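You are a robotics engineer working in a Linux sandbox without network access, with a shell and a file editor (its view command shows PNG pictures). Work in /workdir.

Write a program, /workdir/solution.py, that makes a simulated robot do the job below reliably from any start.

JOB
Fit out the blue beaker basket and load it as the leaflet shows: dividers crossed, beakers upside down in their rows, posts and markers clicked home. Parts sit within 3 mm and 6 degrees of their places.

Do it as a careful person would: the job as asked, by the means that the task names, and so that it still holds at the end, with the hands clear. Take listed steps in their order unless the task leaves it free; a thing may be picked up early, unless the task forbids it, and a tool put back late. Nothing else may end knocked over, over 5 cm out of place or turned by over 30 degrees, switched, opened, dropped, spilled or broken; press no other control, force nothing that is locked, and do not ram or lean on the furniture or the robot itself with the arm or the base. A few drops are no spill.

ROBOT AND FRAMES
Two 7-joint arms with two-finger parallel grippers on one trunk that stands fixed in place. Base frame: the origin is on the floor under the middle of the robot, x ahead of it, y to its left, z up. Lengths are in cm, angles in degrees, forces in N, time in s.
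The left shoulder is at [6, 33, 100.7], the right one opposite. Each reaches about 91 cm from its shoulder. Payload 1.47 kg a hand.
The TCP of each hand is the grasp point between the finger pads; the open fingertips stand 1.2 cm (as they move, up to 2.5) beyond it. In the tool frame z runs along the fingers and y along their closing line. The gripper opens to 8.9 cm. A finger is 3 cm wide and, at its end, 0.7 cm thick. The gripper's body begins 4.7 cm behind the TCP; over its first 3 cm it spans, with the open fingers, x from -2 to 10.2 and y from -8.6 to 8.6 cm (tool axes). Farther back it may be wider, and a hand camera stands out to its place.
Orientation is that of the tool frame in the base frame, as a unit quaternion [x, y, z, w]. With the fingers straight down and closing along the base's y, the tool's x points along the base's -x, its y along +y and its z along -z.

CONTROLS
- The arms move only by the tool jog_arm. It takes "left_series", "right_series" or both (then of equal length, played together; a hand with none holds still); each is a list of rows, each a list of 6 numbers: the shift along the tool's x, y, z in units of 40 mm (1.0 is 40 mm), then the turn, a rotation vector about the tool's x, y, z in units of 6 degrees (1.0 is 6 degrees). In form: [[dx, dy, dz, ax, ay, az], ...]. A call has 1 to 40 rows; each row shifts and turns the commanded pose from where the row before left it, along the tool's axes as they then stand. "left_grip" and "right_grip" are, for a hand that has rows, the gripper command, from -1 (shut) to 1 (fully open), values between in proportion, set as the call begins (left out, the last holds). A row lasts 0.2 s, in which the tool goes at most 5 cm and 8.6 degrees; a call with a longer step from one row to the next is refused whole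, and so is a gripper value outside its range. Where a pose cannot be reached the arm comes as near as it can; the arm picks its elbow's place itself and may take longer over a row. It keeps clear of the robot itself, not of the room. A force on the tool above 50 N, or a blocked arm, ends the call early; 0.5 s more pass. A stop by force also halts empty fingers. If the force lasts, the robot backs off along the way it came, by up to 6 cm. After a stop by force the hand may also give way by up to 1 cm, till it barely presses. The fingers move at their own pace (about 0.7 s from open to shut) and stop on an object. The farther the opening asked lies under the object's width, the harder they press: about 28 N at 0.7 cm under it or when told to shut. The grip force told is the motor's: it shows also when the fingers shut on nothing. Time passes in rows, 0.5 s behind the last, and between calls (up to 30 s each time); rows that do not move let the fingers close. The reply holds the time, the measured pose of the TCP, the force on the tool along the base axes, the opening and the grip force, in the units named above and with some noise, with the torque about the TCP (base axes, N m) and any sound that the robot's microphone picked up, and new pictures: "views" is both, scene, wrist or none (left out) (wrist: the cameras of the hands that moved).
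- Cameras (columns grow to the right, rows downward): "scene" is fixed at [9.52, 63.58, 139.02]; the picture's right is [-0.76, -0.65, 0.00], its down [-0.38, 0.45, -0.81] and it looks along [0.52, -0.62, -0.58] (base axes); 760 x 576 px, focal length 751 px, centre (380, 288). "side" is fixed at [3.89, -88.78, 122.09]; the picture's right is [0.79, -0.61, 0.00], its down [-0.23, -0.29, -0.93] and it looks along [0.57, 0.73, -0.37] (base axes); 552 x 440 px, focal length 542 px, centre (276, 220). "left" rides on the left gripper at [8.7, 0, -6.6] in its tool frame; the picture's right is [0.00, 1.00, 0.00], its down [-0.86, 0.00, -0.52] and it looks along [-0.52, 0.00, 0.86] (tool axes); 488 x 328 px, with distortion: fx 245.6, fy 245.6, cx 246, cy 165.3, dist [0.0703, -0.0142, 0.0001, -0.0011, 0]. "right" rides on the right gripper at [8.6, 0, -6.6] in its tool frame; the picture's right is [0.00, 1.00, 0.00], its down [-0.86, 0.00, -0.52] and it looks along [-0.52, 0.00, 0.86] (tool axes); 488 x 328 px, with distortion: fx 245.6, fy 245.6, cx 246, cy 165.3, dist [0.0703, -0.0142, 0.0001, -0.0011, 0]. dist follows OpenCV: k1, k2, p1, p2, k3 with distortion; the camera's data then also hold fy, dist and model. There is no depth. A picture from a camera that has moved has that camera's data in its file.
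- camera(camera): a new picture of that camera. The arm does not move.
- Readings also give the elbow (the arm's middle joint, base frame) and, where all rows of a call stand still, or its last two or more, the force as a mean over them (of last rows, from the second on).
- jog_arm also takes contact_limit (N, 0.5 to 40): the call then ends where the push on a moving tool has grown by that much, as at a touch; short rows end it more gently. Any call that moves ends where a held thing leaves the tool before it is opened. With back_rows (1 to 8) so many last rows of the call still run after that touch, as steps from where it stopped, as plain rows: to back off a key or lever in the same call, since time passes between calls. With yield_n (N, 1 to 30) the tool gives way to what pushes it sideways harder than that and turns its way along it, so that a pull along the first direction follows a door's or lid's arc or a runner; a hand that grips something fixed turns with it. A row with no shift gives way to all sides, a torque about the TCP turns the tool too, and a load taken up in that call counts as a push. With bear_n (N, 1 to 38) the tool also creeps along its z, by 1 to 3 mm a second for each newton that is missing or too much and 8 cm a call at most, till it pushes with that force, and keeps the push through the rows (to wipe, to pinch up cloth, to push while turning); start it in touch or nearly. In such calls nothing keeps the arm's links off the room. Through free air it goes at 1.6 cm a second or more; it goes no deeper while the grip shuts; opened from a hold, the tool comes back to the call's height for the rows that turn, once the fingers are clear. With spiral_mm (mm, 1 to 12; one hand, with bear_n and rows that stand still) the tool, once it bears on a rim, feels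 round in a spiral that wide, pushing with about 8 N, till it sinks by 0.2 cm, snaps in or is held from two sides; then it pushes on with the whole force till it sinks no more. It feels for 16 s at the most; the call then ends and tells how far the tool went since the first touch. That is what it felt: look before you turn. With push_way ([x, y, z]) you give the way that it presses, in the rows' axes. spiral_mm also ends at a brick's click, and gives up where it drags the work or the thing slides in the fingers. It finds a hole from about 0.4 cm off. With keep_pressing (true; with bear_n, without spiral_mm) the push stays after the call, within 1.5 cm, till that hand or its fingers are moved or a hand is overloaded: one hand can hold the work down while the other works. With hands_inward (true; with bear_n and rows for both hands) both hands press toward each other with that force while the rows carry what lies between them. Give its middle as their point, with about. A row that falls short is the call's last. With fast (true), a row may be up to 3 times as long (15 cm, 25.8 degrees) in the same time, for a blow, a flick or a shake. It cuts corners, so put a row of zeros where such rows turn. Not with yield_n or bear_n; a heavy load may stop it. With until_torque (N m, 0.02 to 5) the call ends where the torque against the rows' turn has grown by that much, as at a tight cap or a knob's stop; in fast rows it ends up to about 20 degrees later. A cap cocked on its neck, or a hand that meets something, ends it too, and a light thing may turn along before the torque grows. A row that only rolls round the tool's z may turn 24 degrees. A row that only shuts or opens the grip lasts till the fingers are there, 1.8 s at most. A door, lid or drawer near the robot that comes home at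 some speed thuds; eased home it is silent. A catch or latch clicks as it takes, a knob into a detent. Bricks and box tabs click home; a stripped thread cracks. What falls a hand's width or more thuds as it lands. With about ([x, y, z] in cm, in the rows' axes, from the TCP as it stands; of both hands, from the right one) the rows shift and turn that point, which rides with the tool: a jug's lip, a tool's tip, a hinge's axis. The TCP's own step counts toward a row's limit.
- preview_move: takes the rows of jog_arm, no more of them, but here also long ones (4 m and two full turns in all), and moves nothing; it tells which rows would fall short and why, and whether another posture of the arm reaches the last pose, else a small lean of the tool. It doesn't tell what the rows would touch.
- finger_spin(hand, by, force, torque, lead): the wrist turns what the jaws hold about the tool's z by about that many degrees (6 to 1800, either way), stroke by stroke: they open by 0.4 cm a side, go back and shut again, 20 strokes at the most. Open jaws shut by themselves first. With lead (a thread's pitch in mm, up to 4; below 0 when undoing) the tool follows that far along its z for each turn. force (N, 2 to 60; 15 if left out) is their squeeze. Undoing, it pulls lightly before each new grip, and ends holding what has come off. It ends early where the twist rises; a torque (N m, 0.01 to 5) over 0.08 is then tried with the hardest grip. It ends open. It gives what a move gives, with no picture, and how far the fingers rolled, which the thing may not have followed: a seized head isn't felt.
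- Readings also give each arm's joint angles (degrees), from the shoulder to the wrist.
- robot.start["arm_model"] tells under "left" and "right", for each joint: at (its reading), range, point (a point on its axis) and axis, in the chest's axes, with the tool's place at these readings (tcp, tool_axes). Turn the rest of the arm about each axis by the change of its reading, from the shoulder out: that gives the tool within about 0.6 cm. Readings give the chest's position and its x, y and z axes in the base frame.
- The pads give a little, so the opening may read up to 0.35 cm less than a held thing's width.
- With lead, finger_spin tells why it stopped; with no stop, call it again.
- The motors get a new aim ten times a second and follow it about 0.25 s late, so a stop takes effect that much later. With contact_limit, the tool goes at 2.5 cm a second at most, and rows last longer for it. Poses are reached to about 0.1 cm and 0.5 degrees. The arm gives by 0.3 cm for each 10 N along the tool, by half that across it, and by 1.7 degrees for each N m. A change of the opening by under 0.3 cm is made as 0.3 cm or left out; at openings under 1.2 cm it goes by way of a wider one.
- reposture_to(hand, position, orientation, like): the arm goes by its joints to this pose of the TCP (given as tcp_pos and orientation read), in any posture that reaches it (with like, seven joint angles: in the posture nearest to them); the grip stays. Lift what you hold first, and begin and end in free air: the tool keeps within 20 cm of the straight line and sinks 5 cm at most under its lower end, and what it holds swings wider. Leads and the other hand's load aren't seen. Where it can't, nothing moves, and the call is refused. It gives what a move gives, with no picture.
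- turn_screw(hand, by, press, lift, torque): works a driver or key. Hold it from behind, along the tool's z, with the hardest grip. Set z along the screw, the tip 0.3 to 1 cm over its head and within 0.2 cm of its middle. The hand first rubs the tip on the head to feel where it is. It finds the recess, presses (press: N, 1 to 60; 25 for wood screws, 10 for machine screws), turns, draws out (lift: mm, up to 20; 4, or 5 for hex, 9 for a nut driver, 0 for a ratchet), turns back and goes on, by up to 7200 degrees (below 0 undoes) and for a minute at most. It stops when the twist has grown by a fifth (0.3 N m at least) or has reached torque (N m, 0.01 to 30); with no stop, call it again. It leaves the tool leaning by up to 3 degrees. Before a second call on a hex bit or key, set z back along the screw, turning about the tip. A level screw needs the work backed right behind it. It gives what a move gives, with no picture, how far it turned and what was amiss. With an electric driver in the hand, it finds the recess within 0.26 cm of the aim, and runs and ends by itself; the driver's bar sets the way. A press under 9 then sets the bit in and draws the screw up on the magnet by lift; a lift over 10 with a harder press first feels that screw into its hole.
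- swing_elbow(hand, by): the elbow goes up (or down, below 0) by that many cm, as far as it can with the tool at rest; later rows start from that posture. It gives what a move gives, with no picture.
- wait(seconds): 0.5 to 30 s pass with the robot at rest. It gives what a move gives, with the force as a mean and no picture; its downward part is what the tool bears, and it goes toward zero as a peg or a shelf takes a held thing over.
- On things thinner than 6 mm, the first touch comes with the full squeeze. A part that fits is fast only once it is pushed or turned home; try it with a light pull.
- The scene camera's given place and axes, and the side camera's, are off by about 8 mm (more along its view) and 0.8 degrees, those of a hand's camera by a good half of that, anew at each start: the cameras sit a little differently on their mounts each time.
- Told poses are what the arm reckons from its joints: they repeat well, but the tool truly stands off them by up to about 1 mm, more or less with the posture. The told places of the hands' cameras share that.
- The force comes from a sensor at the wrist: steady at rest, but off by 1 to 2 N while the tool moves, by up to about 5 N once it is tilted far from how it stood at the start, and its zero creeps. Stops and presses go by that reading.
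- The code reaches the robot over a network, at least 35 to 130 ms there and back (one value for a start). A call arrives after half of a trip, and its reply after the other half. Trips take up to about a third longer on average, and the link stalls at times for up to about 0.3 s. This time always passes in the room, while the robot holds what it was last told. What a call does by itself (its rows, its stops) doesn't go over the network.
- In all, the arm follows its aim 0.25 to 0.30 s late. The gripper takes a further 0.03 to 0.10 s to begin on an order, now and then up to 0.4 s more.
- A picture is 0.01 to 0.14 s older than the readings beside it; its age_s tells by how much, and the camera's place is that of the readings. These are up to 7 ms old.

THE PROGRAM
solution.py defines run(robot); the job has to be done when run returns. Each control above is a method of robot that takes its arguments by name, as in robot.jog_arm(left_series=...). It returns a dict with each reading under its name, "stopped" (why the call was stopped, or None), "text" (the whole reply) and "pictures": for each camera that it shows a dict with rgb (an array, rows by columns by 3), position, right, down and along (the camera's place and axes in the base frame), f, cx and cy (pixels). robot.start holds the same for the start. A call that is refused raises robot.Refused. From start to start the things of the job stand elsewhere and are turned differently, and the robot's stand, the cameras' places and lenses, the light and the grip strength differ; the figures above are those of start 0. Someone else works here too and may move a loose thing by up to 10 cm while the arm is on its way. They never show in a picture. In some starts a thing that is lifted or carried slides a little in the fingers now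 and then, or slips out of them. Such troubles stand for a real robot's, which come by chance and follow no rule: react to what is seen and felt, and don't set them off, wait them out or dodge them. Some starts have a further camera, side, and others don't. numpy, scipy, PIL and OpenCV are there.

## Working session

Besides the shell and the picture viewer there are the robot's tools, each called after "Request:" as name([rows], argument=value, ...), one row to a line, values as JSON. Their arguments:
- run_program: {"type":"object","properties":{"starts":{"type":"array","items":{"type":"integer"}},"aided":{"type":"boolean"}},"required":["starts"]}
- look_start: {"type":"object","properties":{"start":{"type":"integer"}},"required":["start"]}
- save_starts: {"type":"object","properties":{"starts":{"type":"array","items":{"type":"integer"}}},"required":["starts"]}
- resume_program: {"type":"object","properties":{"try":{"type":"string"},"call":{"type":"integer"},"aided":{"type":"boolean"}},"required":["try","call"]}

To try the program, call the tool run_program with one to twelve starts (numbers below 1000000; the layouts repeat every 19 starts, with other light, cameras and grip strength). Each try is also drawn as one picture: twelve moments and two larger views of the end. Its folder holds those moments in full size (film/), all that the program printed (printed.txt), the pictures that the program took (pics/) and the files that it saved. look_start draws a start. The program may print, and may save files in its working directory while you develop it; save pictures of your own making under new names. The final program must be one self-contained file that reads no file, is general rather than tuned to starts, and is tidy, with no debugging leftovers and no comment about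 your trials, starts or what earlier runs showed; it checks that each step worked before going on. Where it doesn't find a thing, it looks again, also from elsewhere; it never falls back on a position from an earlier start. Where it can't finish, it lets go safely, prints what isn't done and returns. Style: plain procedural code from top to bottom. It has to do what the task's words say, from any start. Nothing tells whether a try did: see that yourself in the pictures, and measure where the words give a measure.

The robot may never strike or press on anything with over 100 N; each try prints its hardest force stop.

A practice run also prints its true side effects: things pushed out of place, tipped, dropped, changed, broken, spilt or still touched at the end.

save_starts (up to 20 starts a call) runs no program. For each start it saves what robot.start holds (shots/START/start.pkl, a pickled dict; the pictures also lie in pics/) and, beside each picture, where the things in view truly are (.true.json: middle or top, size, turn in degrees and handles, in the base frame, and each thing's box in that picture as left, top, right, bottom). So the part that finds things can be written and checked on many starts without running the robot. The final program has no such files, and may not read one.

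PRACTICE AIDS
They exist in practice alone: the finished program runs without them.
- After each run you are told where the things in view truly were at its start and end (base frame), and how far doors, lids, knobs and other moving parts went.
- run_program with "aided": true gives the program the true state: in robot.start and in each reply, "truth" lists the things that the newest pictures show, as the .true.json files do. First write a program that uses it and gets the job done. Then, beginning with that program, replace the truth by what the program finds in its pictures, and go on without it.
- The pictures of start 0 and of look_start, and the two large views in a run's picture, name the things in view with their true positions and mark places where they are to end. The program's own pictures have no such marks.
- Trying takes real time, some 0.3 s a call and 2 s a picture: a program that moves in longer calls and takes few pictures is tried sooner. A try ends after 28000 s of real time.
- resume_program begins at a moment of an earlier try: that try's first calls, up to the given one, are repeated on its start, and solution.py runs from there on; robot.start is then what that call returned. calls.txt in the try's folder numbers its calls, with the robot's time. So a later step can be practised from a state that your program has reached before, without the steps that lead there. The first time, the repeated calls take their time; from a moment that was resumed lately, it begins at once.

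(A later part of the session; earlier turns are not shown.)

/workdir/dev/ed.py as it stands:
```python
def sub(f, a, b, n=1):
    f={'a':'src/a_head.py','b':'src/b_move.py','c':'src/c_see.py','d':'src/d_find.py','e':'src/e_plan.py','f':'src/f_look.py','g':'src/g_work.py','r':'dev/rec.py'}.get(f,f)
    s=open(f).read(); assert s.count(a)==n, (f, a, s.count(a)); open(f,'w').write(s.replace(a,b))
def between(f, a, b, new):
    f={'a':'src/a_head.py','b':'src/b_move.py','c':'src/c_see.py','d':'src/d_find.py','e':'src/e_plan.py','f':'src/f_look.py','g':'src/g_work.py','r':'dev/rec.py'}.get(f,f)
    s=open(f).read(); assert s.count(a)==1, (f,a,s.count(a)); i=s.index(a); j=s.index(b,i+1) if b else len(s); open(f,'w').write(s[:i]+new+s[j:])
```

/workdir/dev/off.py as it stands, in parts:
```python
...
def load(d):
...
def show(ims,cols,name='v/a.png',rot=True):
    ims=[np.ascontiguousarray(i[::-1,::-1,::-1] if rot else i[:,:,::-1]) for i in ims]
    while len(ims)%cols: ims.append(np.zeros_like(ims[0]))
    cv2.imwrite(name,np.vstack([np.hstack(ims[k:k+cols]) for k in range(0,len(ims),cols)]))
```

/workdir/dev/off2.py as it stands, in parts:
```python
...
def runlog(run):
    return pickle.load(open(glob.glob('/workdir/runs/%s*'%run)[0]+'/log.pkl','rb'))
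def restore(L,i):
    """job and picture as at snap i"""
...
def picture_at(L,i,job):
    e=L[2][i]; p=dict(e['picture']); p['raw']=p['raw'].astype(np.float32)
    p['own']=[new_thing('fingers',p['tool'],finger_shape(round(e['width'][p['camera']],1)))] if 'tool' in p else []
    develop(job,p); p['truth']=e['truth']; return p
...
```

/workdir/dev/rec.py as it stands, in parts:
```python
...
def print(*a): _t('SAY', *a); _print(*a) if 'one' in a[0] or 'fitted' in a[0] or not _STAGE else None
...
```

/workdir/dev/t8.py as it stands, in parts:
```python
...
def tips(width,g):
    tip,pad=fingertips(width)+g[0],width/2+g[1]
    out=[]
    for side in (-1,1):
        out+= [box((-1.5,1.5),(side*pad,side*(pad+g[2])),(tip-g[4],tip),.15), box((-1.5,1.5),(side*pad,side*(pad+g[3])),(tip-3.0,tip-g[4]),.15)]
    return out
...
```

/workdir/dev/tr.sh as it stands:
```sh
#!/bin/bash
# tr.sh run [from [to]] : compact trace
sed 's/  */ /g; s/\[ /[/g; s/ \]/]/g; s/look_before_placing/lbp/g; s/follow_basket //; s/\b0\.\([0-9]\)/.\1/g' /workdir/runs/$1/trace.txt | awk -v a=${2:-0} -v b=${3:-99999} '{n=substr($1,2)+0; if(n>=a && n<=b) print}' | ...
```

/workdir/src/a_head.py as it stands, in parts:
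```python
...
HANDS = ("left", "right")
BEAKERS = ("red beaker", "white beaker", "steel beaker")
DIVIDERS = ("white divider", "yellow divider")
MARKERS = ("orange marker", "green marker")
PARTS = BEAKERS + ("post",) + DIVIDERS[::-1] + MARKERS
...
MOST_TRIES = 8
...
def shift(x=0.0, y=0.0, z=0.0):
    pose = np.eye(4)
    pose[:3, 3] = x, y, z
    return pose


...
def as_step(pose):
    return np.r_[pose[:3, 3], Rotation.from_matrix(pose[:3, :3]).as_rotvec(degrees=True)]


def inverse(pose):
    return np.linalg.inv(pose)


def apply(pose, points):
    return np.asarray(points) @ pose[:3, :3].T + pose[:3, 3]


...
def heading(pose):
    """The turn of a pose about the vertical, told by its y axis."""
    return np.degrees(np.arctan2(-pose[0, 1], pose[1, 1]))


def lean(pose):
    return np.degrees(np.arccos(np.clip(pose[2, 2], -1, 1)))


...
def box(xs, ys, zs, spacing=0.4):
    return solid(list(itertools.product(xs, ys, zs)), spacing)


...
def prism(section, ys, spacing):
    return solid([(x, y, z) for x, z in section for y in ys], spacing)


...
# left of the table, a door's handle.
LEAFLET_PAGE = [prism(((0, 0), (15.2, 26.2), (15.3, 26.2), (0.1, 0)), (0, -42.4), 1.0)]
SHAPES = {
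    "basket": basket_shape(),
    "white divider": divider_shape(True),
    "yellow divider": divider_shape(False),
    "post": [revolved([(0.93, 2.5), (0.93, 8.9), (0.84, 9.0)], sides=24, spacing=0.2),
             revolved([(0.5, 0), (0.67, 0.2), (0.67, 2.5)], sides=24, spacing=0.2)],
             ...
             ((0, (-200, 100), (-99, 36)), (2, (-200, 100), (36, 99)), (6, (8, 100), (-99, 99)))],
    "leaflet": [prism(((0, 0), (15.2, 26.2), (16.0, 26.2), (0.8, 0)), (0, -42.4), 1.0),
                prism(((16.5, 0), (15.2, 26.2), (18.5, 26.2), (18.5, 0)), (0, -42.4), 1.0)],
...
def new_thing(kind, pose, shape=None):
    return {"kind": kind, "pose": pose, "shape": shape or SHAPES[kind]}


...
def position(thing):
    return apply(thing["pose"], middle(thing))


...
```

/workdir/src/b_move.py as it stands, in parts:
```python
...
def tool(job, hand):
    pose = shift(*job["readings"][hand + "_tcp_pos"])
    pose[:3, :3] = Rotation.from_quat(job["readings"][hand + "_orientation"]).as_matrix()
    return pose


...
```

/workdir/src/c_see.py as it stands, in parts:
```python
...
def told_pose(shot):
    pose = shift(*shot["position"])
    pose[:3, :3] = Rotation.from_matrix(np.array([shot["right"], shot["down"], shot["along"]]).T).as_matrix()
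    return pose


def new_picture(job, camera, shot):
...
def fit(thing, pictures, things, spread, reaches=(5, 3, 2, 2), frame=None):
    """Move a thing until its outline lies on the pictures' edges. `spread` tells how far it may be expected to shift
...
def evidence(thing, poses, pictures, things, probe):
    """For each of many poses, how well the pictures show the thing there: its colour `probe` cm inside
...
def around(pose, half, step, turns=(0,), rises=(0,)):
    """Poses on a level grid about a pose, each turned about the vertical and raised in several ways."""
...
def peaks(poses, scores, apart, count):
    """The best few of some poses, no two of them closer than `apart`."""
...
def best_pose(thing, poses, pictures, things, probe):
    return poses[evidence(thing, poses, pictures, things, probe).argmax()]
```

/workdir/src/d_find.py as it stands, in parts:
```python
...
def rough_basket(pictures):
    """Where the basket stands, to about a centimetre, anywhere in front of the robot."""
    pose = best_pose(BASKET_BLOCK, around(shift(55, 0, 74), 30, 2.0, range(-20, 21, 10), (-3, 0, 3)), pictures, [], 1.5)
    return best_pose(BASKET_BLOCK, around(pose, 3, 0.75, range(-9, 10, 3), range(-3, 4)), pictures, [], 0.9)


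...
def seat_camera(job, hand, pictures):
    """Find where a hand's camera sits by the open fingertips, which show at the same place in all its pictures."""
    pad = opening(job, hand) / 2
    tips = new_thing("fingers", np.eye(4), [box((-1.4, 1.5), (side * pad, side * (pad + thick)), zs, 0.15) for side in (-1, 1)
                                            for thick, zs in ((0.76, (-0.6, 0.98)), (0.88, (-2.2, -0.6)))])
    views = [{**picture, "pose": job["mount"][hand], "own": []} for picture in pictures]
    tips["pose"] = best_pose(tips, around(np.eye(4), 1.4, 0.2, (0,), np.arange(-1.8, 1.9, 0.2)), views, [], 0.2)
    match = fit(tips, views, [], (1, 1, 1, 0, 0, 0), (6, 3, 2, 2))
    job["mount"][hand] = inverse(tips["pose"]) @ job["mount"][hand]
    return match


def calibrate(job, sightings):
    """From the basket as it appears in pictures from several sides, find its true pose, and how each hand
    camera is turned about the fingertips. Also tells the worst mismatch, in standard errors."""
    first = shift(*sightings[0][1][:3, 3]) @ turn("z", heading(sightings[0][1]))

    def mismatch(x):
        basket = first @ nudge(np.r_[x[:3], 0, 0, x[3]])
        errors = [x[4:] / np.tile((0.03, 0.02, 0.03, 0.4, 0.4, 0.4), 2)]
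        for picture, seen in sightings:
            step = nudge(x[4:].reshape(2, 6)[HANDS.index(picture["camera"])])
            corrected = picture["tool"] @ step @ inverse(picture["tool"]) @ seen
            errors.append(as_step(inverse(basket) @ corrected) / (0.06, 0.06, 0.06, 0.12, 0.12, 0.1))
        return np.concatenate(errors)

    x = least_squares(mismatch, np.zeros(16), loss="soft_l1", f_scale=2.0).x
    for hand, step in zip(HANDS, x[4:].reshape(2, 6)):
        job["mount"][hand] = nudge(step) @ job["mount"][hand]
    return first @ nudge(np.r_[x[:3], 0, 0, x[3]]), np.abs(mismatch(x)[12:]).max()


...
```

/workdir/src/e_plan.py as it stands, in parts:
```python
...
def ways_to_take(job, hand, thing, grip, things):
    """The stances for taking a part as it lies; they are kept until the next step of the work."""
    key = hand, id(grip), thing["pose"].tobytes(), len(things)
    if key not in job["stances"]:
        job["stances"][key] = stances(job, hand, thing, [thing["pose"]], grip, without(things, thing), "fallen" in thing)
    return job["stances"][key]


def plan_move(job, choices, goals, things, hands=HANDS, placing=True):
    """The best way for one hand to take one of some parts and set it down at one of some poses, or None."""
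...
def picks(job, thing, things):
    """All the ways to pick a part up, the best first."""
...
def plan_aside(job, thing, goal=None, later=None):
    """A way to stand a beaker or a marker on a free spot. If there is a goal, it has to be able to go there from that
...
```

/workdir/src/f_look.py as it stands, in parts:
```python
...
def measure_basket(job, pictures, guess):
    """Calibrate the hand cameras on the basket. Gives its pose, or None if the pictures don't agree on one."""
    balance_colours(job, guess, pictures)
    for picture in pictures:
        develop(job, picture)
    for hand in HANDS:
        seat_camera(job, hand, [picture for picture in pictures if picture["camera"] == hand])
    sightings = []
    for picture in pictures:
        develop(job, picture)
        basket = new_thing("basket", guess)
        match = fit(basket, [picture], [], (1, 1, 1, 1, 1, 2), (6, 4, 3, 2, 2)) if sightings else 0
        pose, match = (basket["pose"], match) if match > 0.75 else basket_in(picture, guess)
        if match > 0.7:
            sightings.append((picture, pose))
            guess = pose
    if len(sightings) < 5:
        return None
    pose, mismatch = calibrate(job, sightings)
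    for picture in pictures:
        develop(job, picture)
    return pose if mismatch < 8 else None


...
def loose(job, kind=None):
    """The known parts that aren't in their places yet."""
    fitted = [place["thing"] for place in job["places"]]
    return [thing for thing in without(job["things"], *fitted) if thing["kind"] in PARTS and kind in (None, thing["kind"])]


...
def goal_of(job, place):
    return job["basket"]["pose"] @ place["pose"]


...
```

View /workdir/v/a.png

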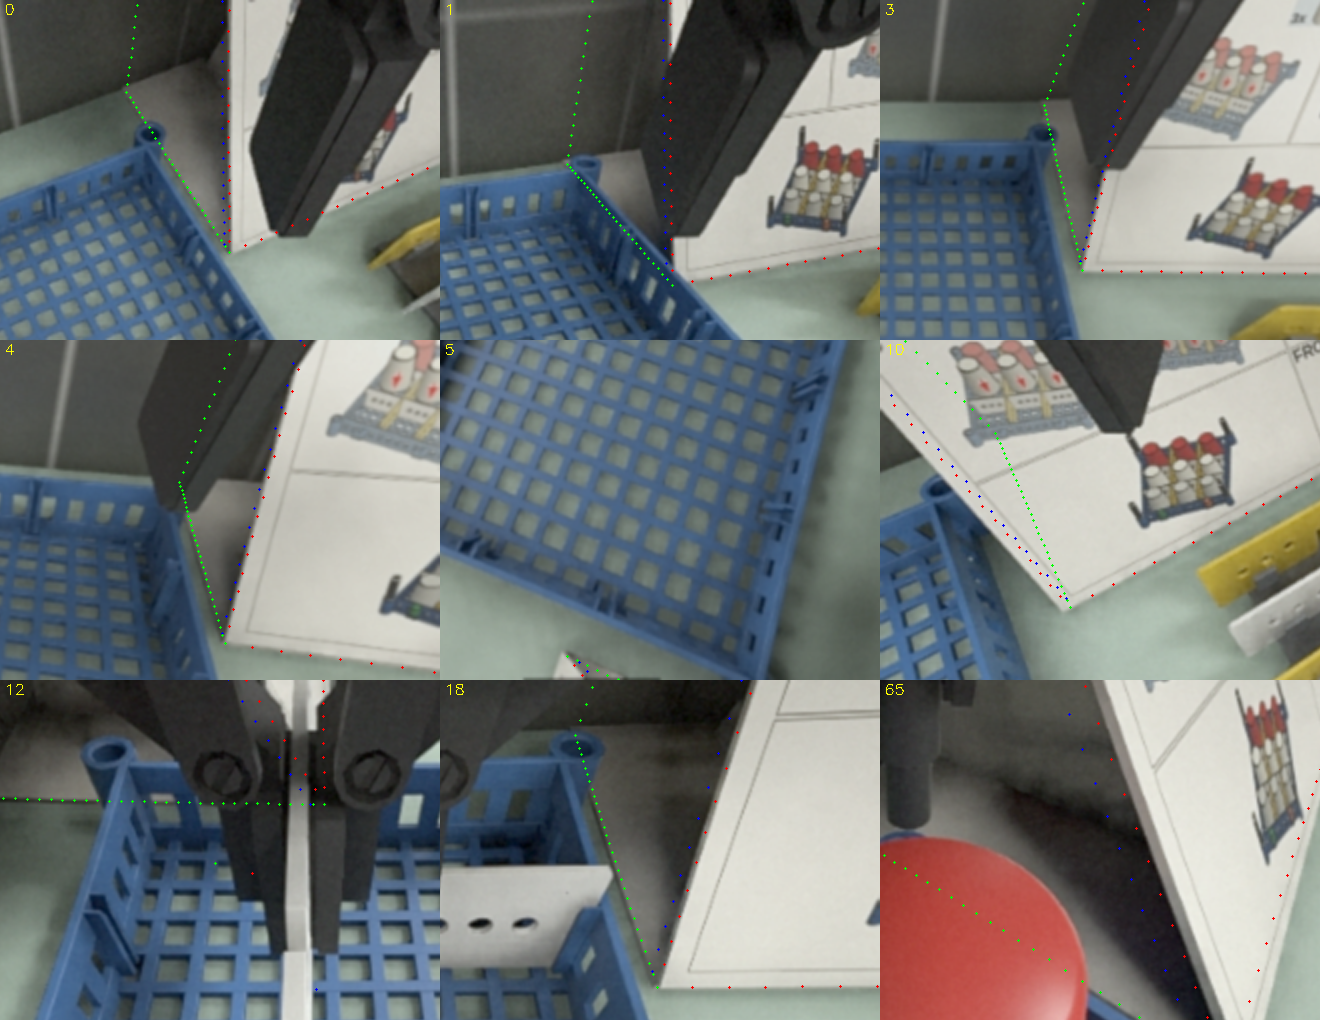

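```bash
cd /workdir; cat > dev/u15.py <<'E'
exec(open('dev/off2.py').read())
for d in sorted(glob.glob('runs/015_*'))+sorted(glob.glob('runs/010_*'))[:3]:
    run=d[5:]; L=runlog(run); job,p=restore(L,11)
    pics=[picture_at(L,i,job) for i in range(11)]
    t=[t for t in job['things'] if t['kind']=='leaflet'][0]; B=job['basket']; out=[]
    best=[]
    for a in (20,22,24,25,26,27,28,30):
        top=(30.3*np.sin(np.radians(a)),30.3*np.cos(np.radians(a)))
        page=new_thing('leaflet',B['pose']@shift(3,-15.8),[prism(((0,0),top,(top[0]+.1,top[1]),(0.1,0)),(0,-42.4),1.0)])
        q=fit(page,pics,[B],(2,2,0,0,0,2),(5,3,2,2)); best.append((q,a,page['pose']))
    q,w,P=max(best,key=lambda b:b[0])
    print(run,int(run[9:])%19,[round(b[0],2) for b in best],w,'new',apply(inverse(B['pose']),P[:3,3])[:2],'%.1f'%heading(P))
# side pictures at the start
ims=[]
for s in (0,10,13):
    job,_=None,None
    st=pickle.load(open('shots/%d/start.pkl'%s,'rb')); job={'balance':{},'readings':st}
    tr=json.load(open('shots/%d/pics/000_scene.true.json'%s)) if 0 else None
E
python dev/u15.py
```

```text
015_start4 4 [0.52, 0.53, 0.54, 0.55, 0.57, 0.59, 0.63, 0.61] 28 new [  2.96 -15.66] 0.2
015_start66 9 [0.46, 0.49, 0.51, 0.52, 0.53, 0.54, 0.56, 0.53] 28 new [  2.88 -15.55] 0.3
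015_start68 11 [0.57, 0.57, 0.6, 0.61, 0.64, 0.65, 0.68, 0.65] 28 new [  2.75 -15.52] 0.3
015_start74 17 [0.6, 0.6, 0.6, 0.62, 0.64, 0.66, 0.67, 0.69] 30 new [  3.16 -15.82] -0.4
015_start75 18 [0.41, 0.43, 0.46, 0.47, 0.5, 0.52, 0.57, 0.46] 28 new [  3.74 -16.19] 0.1
015_start8 8 [0.65, 0.65, 0.67, 0.68, 0.71, 0.73, 0.73, 0.74] 30 new [  3.01 -15.81] -0.1
010_start19 0 [0.53, 0.54, 0.57, 0.57, 0.6, 0.62, 0.64, 0.63] 28 new [  2.88 -15.51] 0.2
010_start30 11 [0.61, 0.61, 0.65, 0.67, 0.69, 0.72, 0.75, 0.75] 28 new [  3.02 -15.67] -0.1
010_start35 16 [0.5, 0.51, 0.53, 0.54, 0.55, 0.57, 0.61, 0.54] 28 new [  2.52 -15.67] 0.1
```

```bash
cd /workdir; cat > dev/u16.py <<'E'
exec(open('dev/off2.py').read())
def state(run,kind,nth=0):
    st,J=pickle.load(open('runs/%s/jobs.pkl'%run,'rb')); L=pickle.load(open('runs/%s/log.pkl'%run,'rb'))[1]
    for n,b in J.items():
        job=pickle.loads(b); pl=next(p for p in job['places'] if p['thing'] is None and p['tries']<=MOST_TRIES)
        if pl['kind']==kind:
            nth-=1
            if nth<0: break
    for t in job['things']: t['shape']=SHAPES[t['kind']]
    job['readings']=dict(st)
    for e in L[:n]: job['readings'].update(e[2])
    job['stances']={}; return job,pl
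def desc(r):
    if not r: return 'NONE'
    g = r['grip']['pose']; s = r['start'] @ g; e = r.get('end', r['start']) @ g
    return '%s tilt %d->%d yaw %d->%d cost %.1f(%.1f)' % (r['hand'][0], 180 - lean(s), 180 - lean(e), round(heading(s)), round(heading(e)), r['cost'], r['grip']['cost'])
LAY={0:(61.8,-5),1:(56.8,0),2:(56.8,5),3:(51.8,5),5:(55.3,-9.6),6:(53,.9),7:(61.8,5),9:(51.8,10),10:(61.8,10),11:(66.8,0),16:(51.8,-10),18:(40.8,-4.2)}
if __name__=='__main__':
  job,pl=state('015_start74','post'); sh=dict(job['shoulder'])
  leaf=[t for t in job['things'] if t['kind']=='leaflet'][0]
  V={'old':SHAPES['leaflet'],'solid+.3':[prism(((-.7,0),(13.3,26.9),(18.5,26.9),(18.5,0)),(.3,-43),9)],'solid+.7':[prism(((-.7,0),(13.3,26.9),(18.5,26.9),(18.5,0)),(.7,-43),9)],
   'slab':[prism(((-1,0),(13,26.9),(16.5,26.9),(2.3,0)),(.5,-43),9)]}
  for k,(x,y) in LAY.items():
    job['shoulder']={h:sh[h]+(61.8-x,-5-y,0) for h in HANDS}; out=[]
    for name,shape in V.items():
        leaf['shape']=shape; job['stances']={}
        out.append(desc(plan_move(job,loose(job,'post'),[goal_of(job,pl)],job['things'])))
    print(k,' | '.join(out))
E
python dev/u16.py
```

```text
0 r tilt 25->24 yaw 20->-50 cost 2.8(0.3) | r tilt 30->30 yaw -10->-60 cost 4.2(1.2) | r tilt 45->45 yaw 180->110 cost 6.1(1.0) | r tilt 30->30 yaw -10->-70 cost 4.8(1.2)
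1 r tilt 25->24 yaw 20->-70 cost 2.5(0.0) | r tilt 25->24 yaw -10->-70 cost 3.6(1.2) | l tilt 30->30 yaw -90->-80 cost 4.6(1.2) | r tilt 30->30 yaw -10->-70 cost 4.1(1.2)
2 l tilt 25->24 yaw -90->-80 cost 2.5(0.0) | l tilt 30->30 yaw -90->-90 cost 2.8(0.0) | l tilt 30->30 yaw -90->-90 cost 3.3(0.0) | l tilt 30->30 yaw -90->-90 cost 2.9(0.0)
3 l tilt 25->24 yaw -90->-90 cost 2.1(0.0) | l tilt 30->30 yaw -90->-90 cost 2.4(0.0) | l tilt 30->30 yaw -90->-90 cost 2.8(0.0) | l tilt 30->30 yaw -90->-90 cost 2.5(0.0)
5 r tilt 25->24 yaw 20->-90 cost 2.1(0.0) | r tilt 30->30 yaw 20->-90 cost 2.4(0.0) | r tilt 30->30 yaw 20->-90 cost 2.8(0.0) | r tilt 30->30 yaw 20->-90 cost 2.5(0.0)
6 r tilt 25->24 yaw 20->-90 cost 2.2(0.0) | l tilt 30->30 yaw -90->-90 cost 2.4(0.0) | l tilt 30->30 yaw -90->-90 cost 2.8(0.0) | l tilt 30->30 yaw -90->-90 cost 2.5(0.0)
7 r tilt 25->25 yaw 20->-40 cost 3.0(0.3) | l tilt 30->30 yaw -20->-60 cost 4.6(1.2) | l tilt 45->45 yaw 140->110 cost 5.5(1.0) | l tilt 30->30 yaw -60->-70 cost 5.2(1.2)
9 l tilt 25->24 yaw -90->-90 cost 2.1(0.0) | l tilt 30->30 yaw -90->-90 cost 2.4(0.0) | l tilt 30->30 yaw -90->-90 cost 2.8(0.0) | l tilt 30->30 yaw -90->-90 cost 2.5(0.0)
10 l tilt 25->24 yaw -60->-50 cost 3.0(0.3) | l tilt 30->30 yaw -10->-70 cost 4.0(1.2) | l tilt 30->30 yaw -60->-80 cost 5.0(1.2) | l tilt 30->30 yaw -10->-70 cost 4.3(1.2)
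11 r tilt 35->35 yaw 10->-40 cost 3.9(0.3) | r tilt 40->40 yaw -10->-50 cost 6.0(1.0) | l tilt 54->54 yaw 170->120 cost 8.0(1.9) | l tilt 50->49 yaw 170->120 cost 7.5(1.9)
16 r tilt 25->24 yaw 20->-90 cost 2.1(0.0) | r tilt 30->30 yaw 20->-90 cost 2.4(0.0) | r tilt 30->30 yaw 20->-90 cost 2.8(0.0) | r tilt 30->30 yaw 20->-90 cost 2.5(0.0)
18 r tilt 25->24 yaw 20->-90 cost 2.1(0.0) | r tilt 30->30 yaw 20->-90 cost 2.3(0.0) | r tilt 30->30 yaw 20->-90 cost 2.7(0.0) | r tilt 30->30 yaw 20->-90 cost 2.4(0.0)
```

```bash
cd /workdir; cat > dev/u17.py <<'E'
src=open('dev/u16.py').read(); exec(src[:src.index("if __name__")])
for kind in ('white divider','red beaker','post'):
    job,pl=state('015_start74',kind)
    m=loose(job,'green marker')[0]; t0=time.time()
    P=picks(job,m,job['things'])
    print(kind,len(P),[desc(p) for p in P[:4]], desc(plan_aside(job,m)),round(time.time()-t0))
print(job['table']['pose'][:3,3],position(m),job['shoulder'])
E
python dev/u17.py; grep -c . runs/006_start17/printed.txt; tail -5 runs/006_start17/printed.txt | cut -c1-200
```

```text
white divider 117 ['l tilt 30->30 yaw 0->0 cost 1.5(0.0)', 'l tilt 30->30 yaw 0->0 cost 1.6(0.5)', 'l tilt 25->25 yaw 0->0 cost 1.8(0.0)', 'l tilt 30->30 yaw 0->0 cost 1.8(1.0)'] l tilt 30->30 yaw 0->10 cost 2.7(0.5) 3
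red beaker 72 ['l tilt 30->30 yaw 0->0 cost 1.6(0.0)', 'l tilt 25->25 yaw 0->0 cost 1.8(0.0)', 'l tilt 30->30 yaw -40->-40 cost 1.9(0.5)', 'l tilt 30->30 yaw -40->-40 cost 1.9(0.2)'] l tilt 30->30 yaw -40->-100 cost 3.0(0.0) 3
post 21 ['l tilt 30->30 yaw -50->-50 cost 1.9(0.2)', 'l tilt 35->35 yaw -50->-50 cost 2.2(0.2)', 'l tilt 30->30 yaw -50->-50 cost 2.2(0.5)', 'l tilt 30->30 yaw -50->-50 cost 2.2(0.5)'] l tilt 30->30 yaw -50->-38 cost 3.2(0.2) 2
[40.32 39.03 73.98] [81.28  3.31 75.09] {'left': array([  5.99,  32.99, 100.69]), 'right': array([  5.99, -33.01, 100.69])}
1
cpu 0.5
```

```bash
cd /workdir; grep -h "TAKE.*marker" runs/01[05]*/trace.txt | sed 's/.*TAKE//; s/  */ /g' | cut -c1-110; dev/tr.sh 015_start75 | grep -B6 -A3 "SAY" | grep -v "preview\|known" | cut -c1-200 | head -50
```

```text
 orange marker left tilt 4->5 yaw 10->0 w 2.0 cost 1.8(0.5) from [43.7 3.8 75.2] to [ 48.5 -11.9 77. ]
 green marker right tilt 9->10 yaw 0->0 w 2.0 cost 1.6(0.5) from [43.5 15.7 75.9] to [48.5 2.1 77. ]
 orange marker right tilt 4->5 yaw 20->0 w 2.0 cost 1.9(0.5) from [32.4 0.3 75.1] to [ 38.8 -16.7 77. ]
 green marker right tilt 10->10 yaw 0->0 w 2.0 cost 1.9(0.5) from [33.4 10.5 75.1] to [38.6 -2.8 77. ]
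 orange marker right tilt 5->5 yaw 180->180 w 2.0 cost 2.4(0.5) from [23.3 31.3 75. ] to [ 27.2 -11.3 77. ]
 orange marker right tilt 0->0 yaw 150->119 w 2.0 cost 3.1(1.9) from [23.3 31.3 74.9] to [ 27.2 -11.2 77. ]
 green marker right tilt 5->5 yaw -180->179 w 2.0 cost 1.7(0.5) from [22.8 1.3 75.2] to [27.4 2.9 77. ]
 orange marker right tilt 9->10 yaw 30->0 w 2.0 cost 1.9(0.5) from [33.3 18.7 75.2] to [38.3 -2.4 77. ]
 green marker right tilt 4->5 yaw 10->1 w 2.0 cost 1.6(0.5) from [33.5 13. 75.3] to [38.1 11.5 77. ]
 orange marker left tilt 4->5 yaw -180->0 w 2.0 cost 2.4(0.5) from [31.5 41.8 75.2] to [38.9 3.4 77. ]
 green marker left tilt 0->0 yaw -174->-30 w 2.0 cost 2.5(0.4) from [42.7 30.8 75. ] to [49.5 39.1 75.4]
 green marker left tilt 44->45 yaw 152->20 w 2.0 cost 5.2(0.5) from [48.7 39.6 75.5] to [38.8 17.1 77. ]
 orange marker left tilt 9->10 yaw 180->-180 w 2.0 cost 2.0(0.5) from [48.2 40.7 75.1] to [53.4 -6.8 77. ]
 green marker left tilt 16->10 yaw 173->-180 w 2.0 cost 1.7(0.5) from [56.7 24.7 75.4] to [53.4 7.3 77. ]
 orange marker right tilt 11->10 yaw -11->180 w 2.0 cost 1.9(0.5) from [43.6 15.2 75.4] to [ 48.4 -11.8 77. ]
 orange marker right tilt 5->5 yaw -170->180 w 2.0 cost 2.7(0.5) from [23.2 31.5 74.4] to [ 27.4 -10.9 76.7]
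 orange marker right tilt 5->5 yaw -20->0 w 2.0 cost 2.2(0.5) from [23.3 31.2 74.9] to [ 27.5 -10.8 76.7]
 orange marker right tilt 4->5 yaw -140->180 w 2.0 cost 2.2(0.5) from [23.4 31.2 74.9] to [ 27.4 -10.9 76.7]
 green marker right tilt 5->5 yaw -170->180 w 2.0 cost 1.5(0.5) from [22.7 1.2 75. ] to [27.4 3.1 76.7]
 orange marker right tilt 4->5 yaw 10->0 w 2.0 cost 1.7(0.5) from [32.7 -4.7 75.2] to [38.3 -2.2 77. ]
 green marker right tilt 4->5 yaw 10->0 w 2.0 cost 1.6(0.5) from [33.7 8.7 75.3] to [38.2 11.8 77. ]
[207 324s] done put None
[207 324s] WORK white beaker 1
[207 324s] TAKE white beaker right tilt 4->5 yaw -10->-40 w 5.0 cost .7(.0) from [40.3 15.9 78.3] to [41.4 -12. 74.2]
[211 328s] pic 34 right take
[211 328s] fit take white beaker q .06 [-.04 -.04 0. 0. 0. -0.] T [-2.46 -1.97 -.37] tilt 180/180
[211 328s] TROUBLE take not where it was seen
[211 328s] SAY white beaker: not where it was seen
[211 328s] FORGET recover white beaker [40.2 15.8 78.3]
[227 356s] pics look_again [35, 36, 37, 38]
[227 356s] fit basket q .68 [-.06 -.04 0. 0. 0. .06] T [-.09 -.04 -.33] tilt 0/0
--
[579 882s] TAKE orange marker right tilt 5->5 yaw -170->180 w 2.0 cost 2.7(.5) from [23.2 31.5 74.4] to [27.4 -10.9 76.7]
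[585 889s] pic 91 right take
[585 889s] fit take orange marker q .68 [-.17 -.14 0. 0. 0. 0.] 
[586 894s] ! jog_arm {'right hand out of reach, approached as far as the arm can': 'row 15 (row 15: the arm would meet the other arm; short by .3 cm and .0 degrees)'}
[586 894s] glide take r 4 STOP err [-.12 -.05 1.04] F [.4 -.2 -.6] w 3.16
[587 895s] TROUBLE take the fingers met something
[587 895s] SAY orange marker: the fingers met something
[587 895s] FORGET recover orange marker [23. 31.3 74.4]
[603 928s] pics look_again [92, 93, 94, 95]
[603 928s] fit basket q .55 [.04 .06 0. 0. 0. -.02] T [-.04 -.01 -.33] tilt 0/0
--
[642 1002s] travel take right no clear way within reach [22.53 31.51 83.56]
[642 1002s] TROUBLE take no clear way within reach
[642 1002s] SAY orange marker: no clear way within reach
[642 1002s] FORGET recover orange marker [23.3 31.2 74.9]
[656 1028s] pics look_again [102, 103, 104, 105]
[656 1028s] fit basket q .55 [-.03 -.05 0. 0. 0. .03] T [-.07 -.06 -.33] tilt 0/0
--
[746 1200s] SAY The basket is fitted out and loaded.
[746 1200s] ERR mm 1 0 1 1 1 0 1 1 1 1 0 1 1 - - 1 1
```

```bash
cd /workdir; cat > dev/u17.py <<'E'
src=open('dev/u16.py').read(); exec(src[:src.index("if __name__")])
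job,pl=state('015_start75','orange marker')
m=loose(job,'orange marker')[0]; g=goal_of(job,pl)
for h in HANDS: print(h,desc(plan_move(job,[m],[g],job['things'],(h,))))
print([desc(p) for p in picks(job,m,job['things']) if p['hand']=='left'][:3])
a=plan_aside(job,m,g); print(desc(a),a['end'][:3,3])
E
python dev/u17.py; grep -h calibrate runs/01[045]*/trace.txt | cut -c1-80 | paste - - ; grep -h "would meet\|out of reach, app" runs/01[0145]*/trace.txt | sed 's/.*!//; s/row [0-9, ]*//g; s/short by.*//' | sort | uniq -c | sort -rn | head
```

```text
left l tilt 15->15 yaw 170->0 cost 4.5(1.0)
right r tilt 5->5 yaw -170->180 cost 2.7(0.5)
['l tilt 25->25 yaw 180->180 cost 2.3(0.9)', 'l tilt 15->15 yaw 180->180 cost 2.4(0.5)', 'l tilt 20->20 yaw 180->180 cost 2.5(1.1)']
r tilt 0->0 yaw 180->160 cost 1.3(0.0) [40.5  24.4  74.07]
[26 46s] calibrate [62.13 -4.96 74.01] 0.07 mismatch 1.4	[26 42s] calibrate [67.08 -0.02 74.  ] -0.18 mismatch 1.3
[26 41s] calibrate [52.08 -9.97 73.96] 0.01 mismatch 2.6	[26 43s] calibrate [41.13 -4.22 73.98] -0.41 mismatch 1.2
[26 44s] calibrate [57.08  0.02 74.  ] -0.02 mismatch 1.5	[26 44s] calibrate [41.15 -4.23 73.98] -0.3 mismatch 1.3
[26 44s] calibrate [57.08  5.05 73.99] 0.13 mismatch 1.5	[26 42s] calibrate [52.1   5.03 73.98] 0.11 mismatch 1.8
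[26 46s] calibrate [62.07  5.02 74.02] 0.04 mismatch 1.4	[26 48s] calibrate [52.06  9.98 73.97] 0.03 mismatch 1.6
[26 42s] calibrate [52.08  5.01 74.01] 0.11 mismatch 1.5	[26 43s] calibrate [52.12 10.06 74.04] 0.42 mismatch 1.9
[26 47s] calibrate [67.09  0.1  74.04] 0.22 mismatch 1.4	[26 45s] calibrate [62.1  -4.94 73.98] 0.05 mismatch 1.3
[26 42s] calibrate [41.18 -4.21 73.67] -0.33 mismatch 4.3	[26 42s] calibrate [52.04  5.02 74.02] -0.1 mismatch 1.6
    191  preview_move {'left hand would fall short': '(: the arm would meet the other arm; 
     96  preview_move {'right hand would fall short': '(: the arm would meet the other arm; 
      2  preview_move {'right hand would fall short': "(: the arm would meet the robot's body; 
      2  jog_arm {'right hand out of reach, approached as far as the arm can': '(: the arm would meet the other arm; 
      1  jog_arm {'right hand out of reach, approached as far as the arm can': "(: the arm would meet the robot's body; 
```

```bash
cd /workdir; cat > dev/u18.py <<'E'
exec(open('dev/off2.py').read())
def again(run,verbose=True):
    L=runlog(run); job,_=restore(L,5); s=L[0]
    j0={'readings':dict(s)}; job['mount']={h:inverse(tool(j0,h))@told_pose(s['pictures'][h]) for h in HANDS}; told=dict(job['mount']); job['balance']={}
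    pics=[picture_at(L,i,job) for i in range(6)]
    guess=rough_basket([new_picture({**j0,'balance':{},'mount':job['mount']},c,sh) for c,sh in s['pictures'].items()])
    global calibrate,seat_camera
    oc,osc=calibrate,seat_camera
    def sc(job,h,p):
        m=osc(job,h,p)
        if verbose: print(' seat',h,'%.2f'%m,as_step(job['mount'][h]@inverse(told[h]))[:3])
        return m
    def cal(job,S):
        before=dict(job['mount']); r=oc(job,S)
        for p,seen in S:
            h=p['camera']; c=p['tool']@job['mount'][h]@inverse(before[h])@inverse(p['tool'])@seen
            if verbose: print('  ',h,as_step(inverse(r[0])@c))
        print(run,len(S),r[0][:3,3],'%.2f mis %.1f'%(heading(r[0]),r[1]),*[as_step(job['mount'][h]@inverse(before[h])) for h in HANDS]); return r
    calibrate,seat_camera=cal,sc
    measure_basket(job,pics,guess); calibrate,seat_camera=oc,osc
    return job,pics
if __name__=='__main__':
    for r in sys.argv[1:]: job,pics=again(r)
    show([np.clip(p['rgb'],0,255).astype(np.uint8) for p in pics],3)
E
python dev/u18.py 014_start18 015_start75
```

```text
 seat left 0.77 [-0.43 -0.03 -0.07]
 seat right 0.80 [ 0.19 -0.39 -0.15]
   right [-0.   -0.02  0.    0.03  0.01  0.01]
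   right [ 0.01  0.01 -0.01 -0.06  0.02  0.01]
   right [ 0.01  0.02 -0.03 -0.13 -0.03 -0.05]
   left [ 0.   -0.02  0.06  0.04 -0.1   0.01]
   left [-0.07 -0.    0.02 -0.03  0.16  0.1 ]
   left [ 0.05  0.02 -0.04  0.11  0.06 -0.08]
014_start18 6 [41.15 -4.23 73.98] -0.30 mis 1.3 [-0.01  0.01  0.01 -0.15  0.2   0.15] [-0.    0.   -0.01  0.71  0.27 -0.18]
 seat left 0.42 [ 0.08 -0.5   0.8 ]
 seat right 0.81 [ 0.01  0.22 -0.11]
   right [-0.07  0.03  0.11  0.08  0.05 -0.04]
   right [ 0.01 -0.01  0.13 -0.06  0.08 -0.04]
   right [-0.06  0.    0.07 -0.3  -0.04  0.04]
   left [ 0.   -0.01 -0.07  0.11 -0.    0.12]
   left [ 0.1  -0.04 -0.08  0.01  0.16  0.02]
   left [ 0.02  0.03 -0.18  0.02  0.06 -0.09]
015_start75 6 [41.16 -4.21 73.74] -0.32 mis 3.0 [ 0.03  0.01 -1.37  0.19 -0.49  0.3 ] [-0.    0.01  0.11  0.59 -0.01 -0.32]
```

View /workdir/v/a.png

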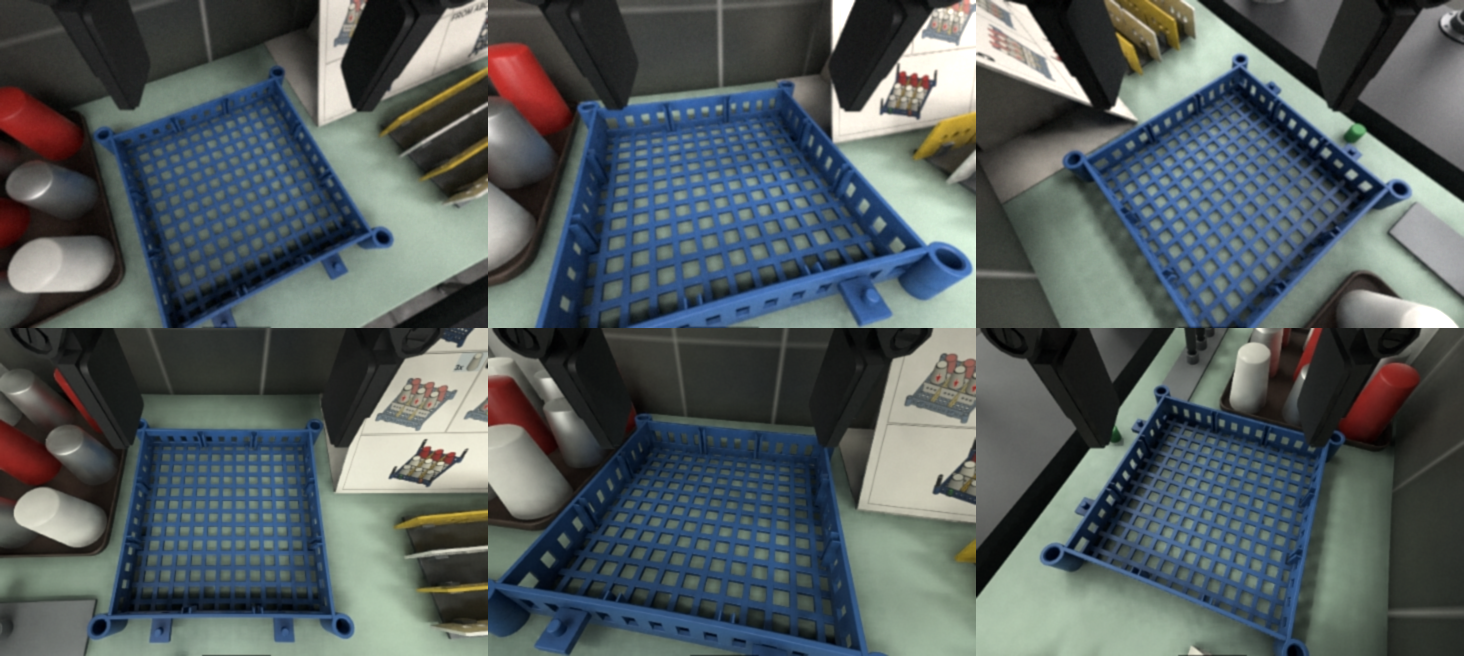

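```bash
cd /workdir; cat > dev/u19.py <<'E'
exec(open('dev/off2.py').read())
for d in sorted(glob.glob('runs/01[0145]_*')):
    run=d[5:]; L=runlog(run); job,_=restore(L,11); s=L[0]; final=dict(job['mount'])
    j0={'readings':dict(s)}; told={h:inverse(tool(j0,h))@told_pose(s['pictures'][h]) for h in HANDS}
    out=[]
    for h in HANDS:
      for n in (6,11):
        job['mount']=dict(told); job['readings']=dict(s)
        pics=[p for p in [picture_at(L,i,job) for i in range(n)] if p['camera']==h]
        m=seat_camera(job,h,pics)
        out.append('%.2f %s'%(m,as_step(job['mount'][h]@inverse(told[h]))[:3]))
    print(run,' | '.join(out))
E
python dev/u19.py
```

```text
010_start19 0.85 [-0.02 -0.11  0.88] | 0.88 [-0.03 -0.11  0.88] | 0.79 [-0.1   0.11  0.06] | 0.81 [-0.1   0.11  0.07]
010_start30 0.80 [ 0.06 -0.04  0.1 ] | 0.80 [ 0.06 -0.03  0.1 ] | 0.84 [-0.5   0.18  0.25] | 0.84 [-0.5   0.17  0.25]
010_start35 0.79 [-0.03 -0.02  0.25] | 0.80 [-0.03 -0.02  0.25] | 0.86 [-0.13 -0.17  0.58] | 0.87 [-0.13 -0.17  0.58]
010_start37 0.73 [-0.18 -0.09 -0.6 ] | 0.73 [-0.19 -0.09 -0.61] | 0.77 [-0.19  0.01 -0.65] | 0.78 [-0.19  0.01 -0.66]
011_start30 0.79 [ 0.06 -0.04  0.11] | 0.80 [ 0.06 -0.03  0.1 ] | 0.84 [-0.5   0.17  0.24] | 0.84 [-0.5   0.17  0.25]
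011_start35 0.79 [-0.03 -0.02  0.25] | 0.79 [-0.03 -0.02  0.25] | 0.86 [-0.13 -0.17  0.58] | 0.87 [-0.13 -0.17  0.58]
011_start40 0.79 [ 0.05 -0.47  0.03] | 0.82 [ 0.05 -0.47  0.03] | 0.82 [-0.68 -0.01  0.34] | 0.82 [-0.68 -0.02  0.34]
011_start41 0.78 [ 0.13  0.18 -0.14] | 0.80 [ 0.13  0.18 -0.14] | 0.80 [-0.5  -0.01  0.47] | 0.82 [-0.5  -0.    0.47]
011_start45 0.73 [ 0.32 -0.08 -0.87] | 0.74 [ 0.32 -0.08 -0.88] | 0.79 [-0.66 -0.4   0.04] | 0.80 [-0.67 -0.4   0.05]
011_start47 0.84 [-0.34  0.22  0.61] | 0.86 [-0.34  0.22  0.61] | 0.82 [-0.08 -0.07  0.36] | 0.85 [-0.08 -0.07  0.36]
014_start14 0.79 [ 0.22  0.23 -0.4 ] | 0.79 [ 0.22  0.23 -0.4 ] | 0.79 [-0.38 -0.33 -0.37] | 0.80 [-0.38 -0.33 -0.38]
014_start18 0.77 [-0.43 -0.03 -0.07] | 0.76 [-0.43 -0.03 -0.07] | 0.80 [ 0.19 -0.39 -0.15] | 0.80 [ 0.2  -0.38 -0.15]
014_start2 0.76 [-0.57 -0.57 -0.13] | 0.78 [-0.57 -0.56 -0.13] | 0.75 [ 0.4   0.45 -1.15] | 0.76 [ 0.39  0.44 -1.14]
014_start3 0.81 [-0.53  0.18  0.38] | 0.81 [-0.53  0.19  0.39] | 0.71 [ 0.04  0.33 -0.7 ] | 0.74 [ 0.03  0.34 -0.64]
014_start7 0.79 [ 0.17 -0.07  0.03] | 0.81 [ 0.17 -0.07  0.04] | 0.89 [ 0.01 -0.12  0.69] | 0.89 [ 0.01 -0.12  0.69]
014_start9 0.81 [-0.12  0.38 -0.05] | 0.82 [-0.13  0.38 -0.04] | 0.79 [ 0.66  0.3  -0.41] | 0.81 [ 0.66  0.3  -0.41]
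015_start4 0.72 [ 0.59  0.39 -0.91] | 0.72 [ 0.59  0.39 -0.92] | 0.78 [-0.08 -0.16 -0.51] | 0.79 [-0.07 -0.16 -0.5 ]
015_start66 0.83 [-0.59 -0.11  0.42] | 0.85 [-0.6  -0.12  0.43] | 0.80 [-0.01  0.2  -0.11] | 0.81 [-0.02  0.2  -0.11]
015_start68 0.77 [-0.23  0.12 -0.61] | 0.78 [-0.23  0.12 -0.6 ] | 0.84 [-0.42  0.39  0.19] | 0.84 [-0.42  0.39  0.19]
015_start74 0.73 [ 0.22  0.25 -0.77] | 0.75 [ 0.22  0.25 -0.76] | 0.74 [-0.09 -0.34 -0.62] | 0.73 [-0.09 -0.35 -0.62]
015_start75 0.41 [ 0.07 -0.5   0.81] | 0.74 [ 0.17 -0.46 -0.93] | 0.81 [ 0.01  0.22 -0.11] | 0.81 [ 0.01  0.22 -0.09]
015_start8 0.79 [-0.38  0.23 -0.09] | 0.80 [-0.39  0.23 -0.08] | 0.81 [ 0.06  0.14 -0.08] | 0.82 [ 0.07  0.14 -0.08]
```

```bash
cd /workdir; python - <<'E'
exec(open('dev/ed.py').read())
sub('a','''LEAFLET_PAGE = [prism(((0, 0), (15.2, 26.2), (15.3, 26.2), (0.1, 0)), (0, -42.4), 1.0)]''','''LEAFLET_PAGE = [prism(((0, 0), (14.4, 26.7), (14.5, 26.7), (0.1, 0)), (0, -42.4), 1.0)]''')
between('a','''    "leaflet": [prism(''','''    "rack":''','''    "leaflet": [prism(((-0.5, 0), (13.7, 27), (15.6, 27), (1.2, 0)), (0.15, -42.8), 1.0),
                box((0, 18.5), (0, -42.4), (0, 0.2), 1.0)],
''')
between('d','''    tips["pose"] = best_pose(tips''','''def calibrate''','''    poses = around(np.eye(4), 1.4, 0.2, (0,), np.arange(-1.8, 1.9, 0.2))
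    tries = [{**tips, "pose": pose} for pose in peaks(poses, evidence(tips, poses, views, [], 0.2), 0.7, 6)]
    marks = [fit(trial, views, [], (1, 1, 1, 0, 0, 0), (4, 3, 2, 2)) for trial in tries]
    if max(marks, default=0) < 0.55:
        return False
    job["mount"][hand] = inverse(tries[np.argmax(marks)]["pose"]) @ job["mount"][hand]
    return True


''')
sub('d','''which show at the same place in all its pictures."""''','''which show at the same place in all its pictures.
    Tells whether they show well enough for that."""''')
sub('f','''    for hand in HANDS:
        seat_camera(job, hand, [picture for picture in pictures if picture["camera"] == hand])
''','''    if not all(seat_camera(job, hand, [picture for picture in pictures if picture["camera"] == hand]) for hand in HANDS):
        return None
''')
sub('f','mismatch < 8','mismatch < 5')
sub('e','''thing["pose"].tobytes(), len(things)''','''thing["pose"].tobytes(), sum(known["pose"] for known in things).tobytes()''')
E
sed -i 's/^  V={.*/  V={"new":SHAPES["leaflet"],/; /^   .slab/c\   }' dev/u16.py; python dev/u16.py; sed -i 's/for n in (6,11):/for n in (6,):/' dev/u19.py; python dev/u19.py | tail -8
```

```text
0 r tilt 25->24 yaw -10->-60 cost 3.7(1.2)
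1 r tilt 25->24 yaw -10->-70 cost 3.2(1.2)
2 l tilt 30->30 yaw -90->-90 cost 2.8(0.0)
3 l tilt 25->24 yaw -90->-90 cost 2.3(0.0)
5 r tilt 25->24 yaw 20->-90 cost 2.4(0.0)
6 l tilt 30->30 yaw -90->-90 cost 2.4(0.0)
7 l tilt 30->30 yaw -50->-50 cost 4.3(1.0)
9 l tilt 25->24 yaw -90->-90 cost 2.3(0.0)
10 l tilt 30->30 yaw -10->-70 cost 3.9(1.2)
11 r tilt 40->40 yaw 0->-40 cost 4.9(1.0)
16 r tilt 25->24 yaw 20->-90 cost 2.3(0.0)
18 r tilt 25->24 yaw 20->-90 cost 2.3(0.0)
014_start7 1.00 [ 0.17 -0.07  0.03] | 1.00 [ 0.01 -0.12  0.69]
014_start9 1.00 [-0.12  0.38 -0.05] | 1.00 [ 0.66  0.3  -0.41]
015_start4 1.00 [ 0.59  0.39 -0.91] | 1.00 [-0.08 -0.16 -0.51]
015_start66 1.00 [-0.59 -0.11  0.43] | 1.00 [-0.01  0.2  -0.11]
015_start68 1.00 [-0.23  0.12 -0.62] | 1.00 [-0.42  0.39  0.19]
015_start74 1.00 [ 0.22  0.25 -0.77] | 1.00 [-0.09 -0.34 -0.62]
015_start75 1.00 [ 0.17 -0.45 -0.93] | 1.00 [ 0.01  0.22 -0.11]
015_start8 1.00 [-0.38  0.23 -0.09] | 1.00 [ 0.06  0.14 -0.08]
```

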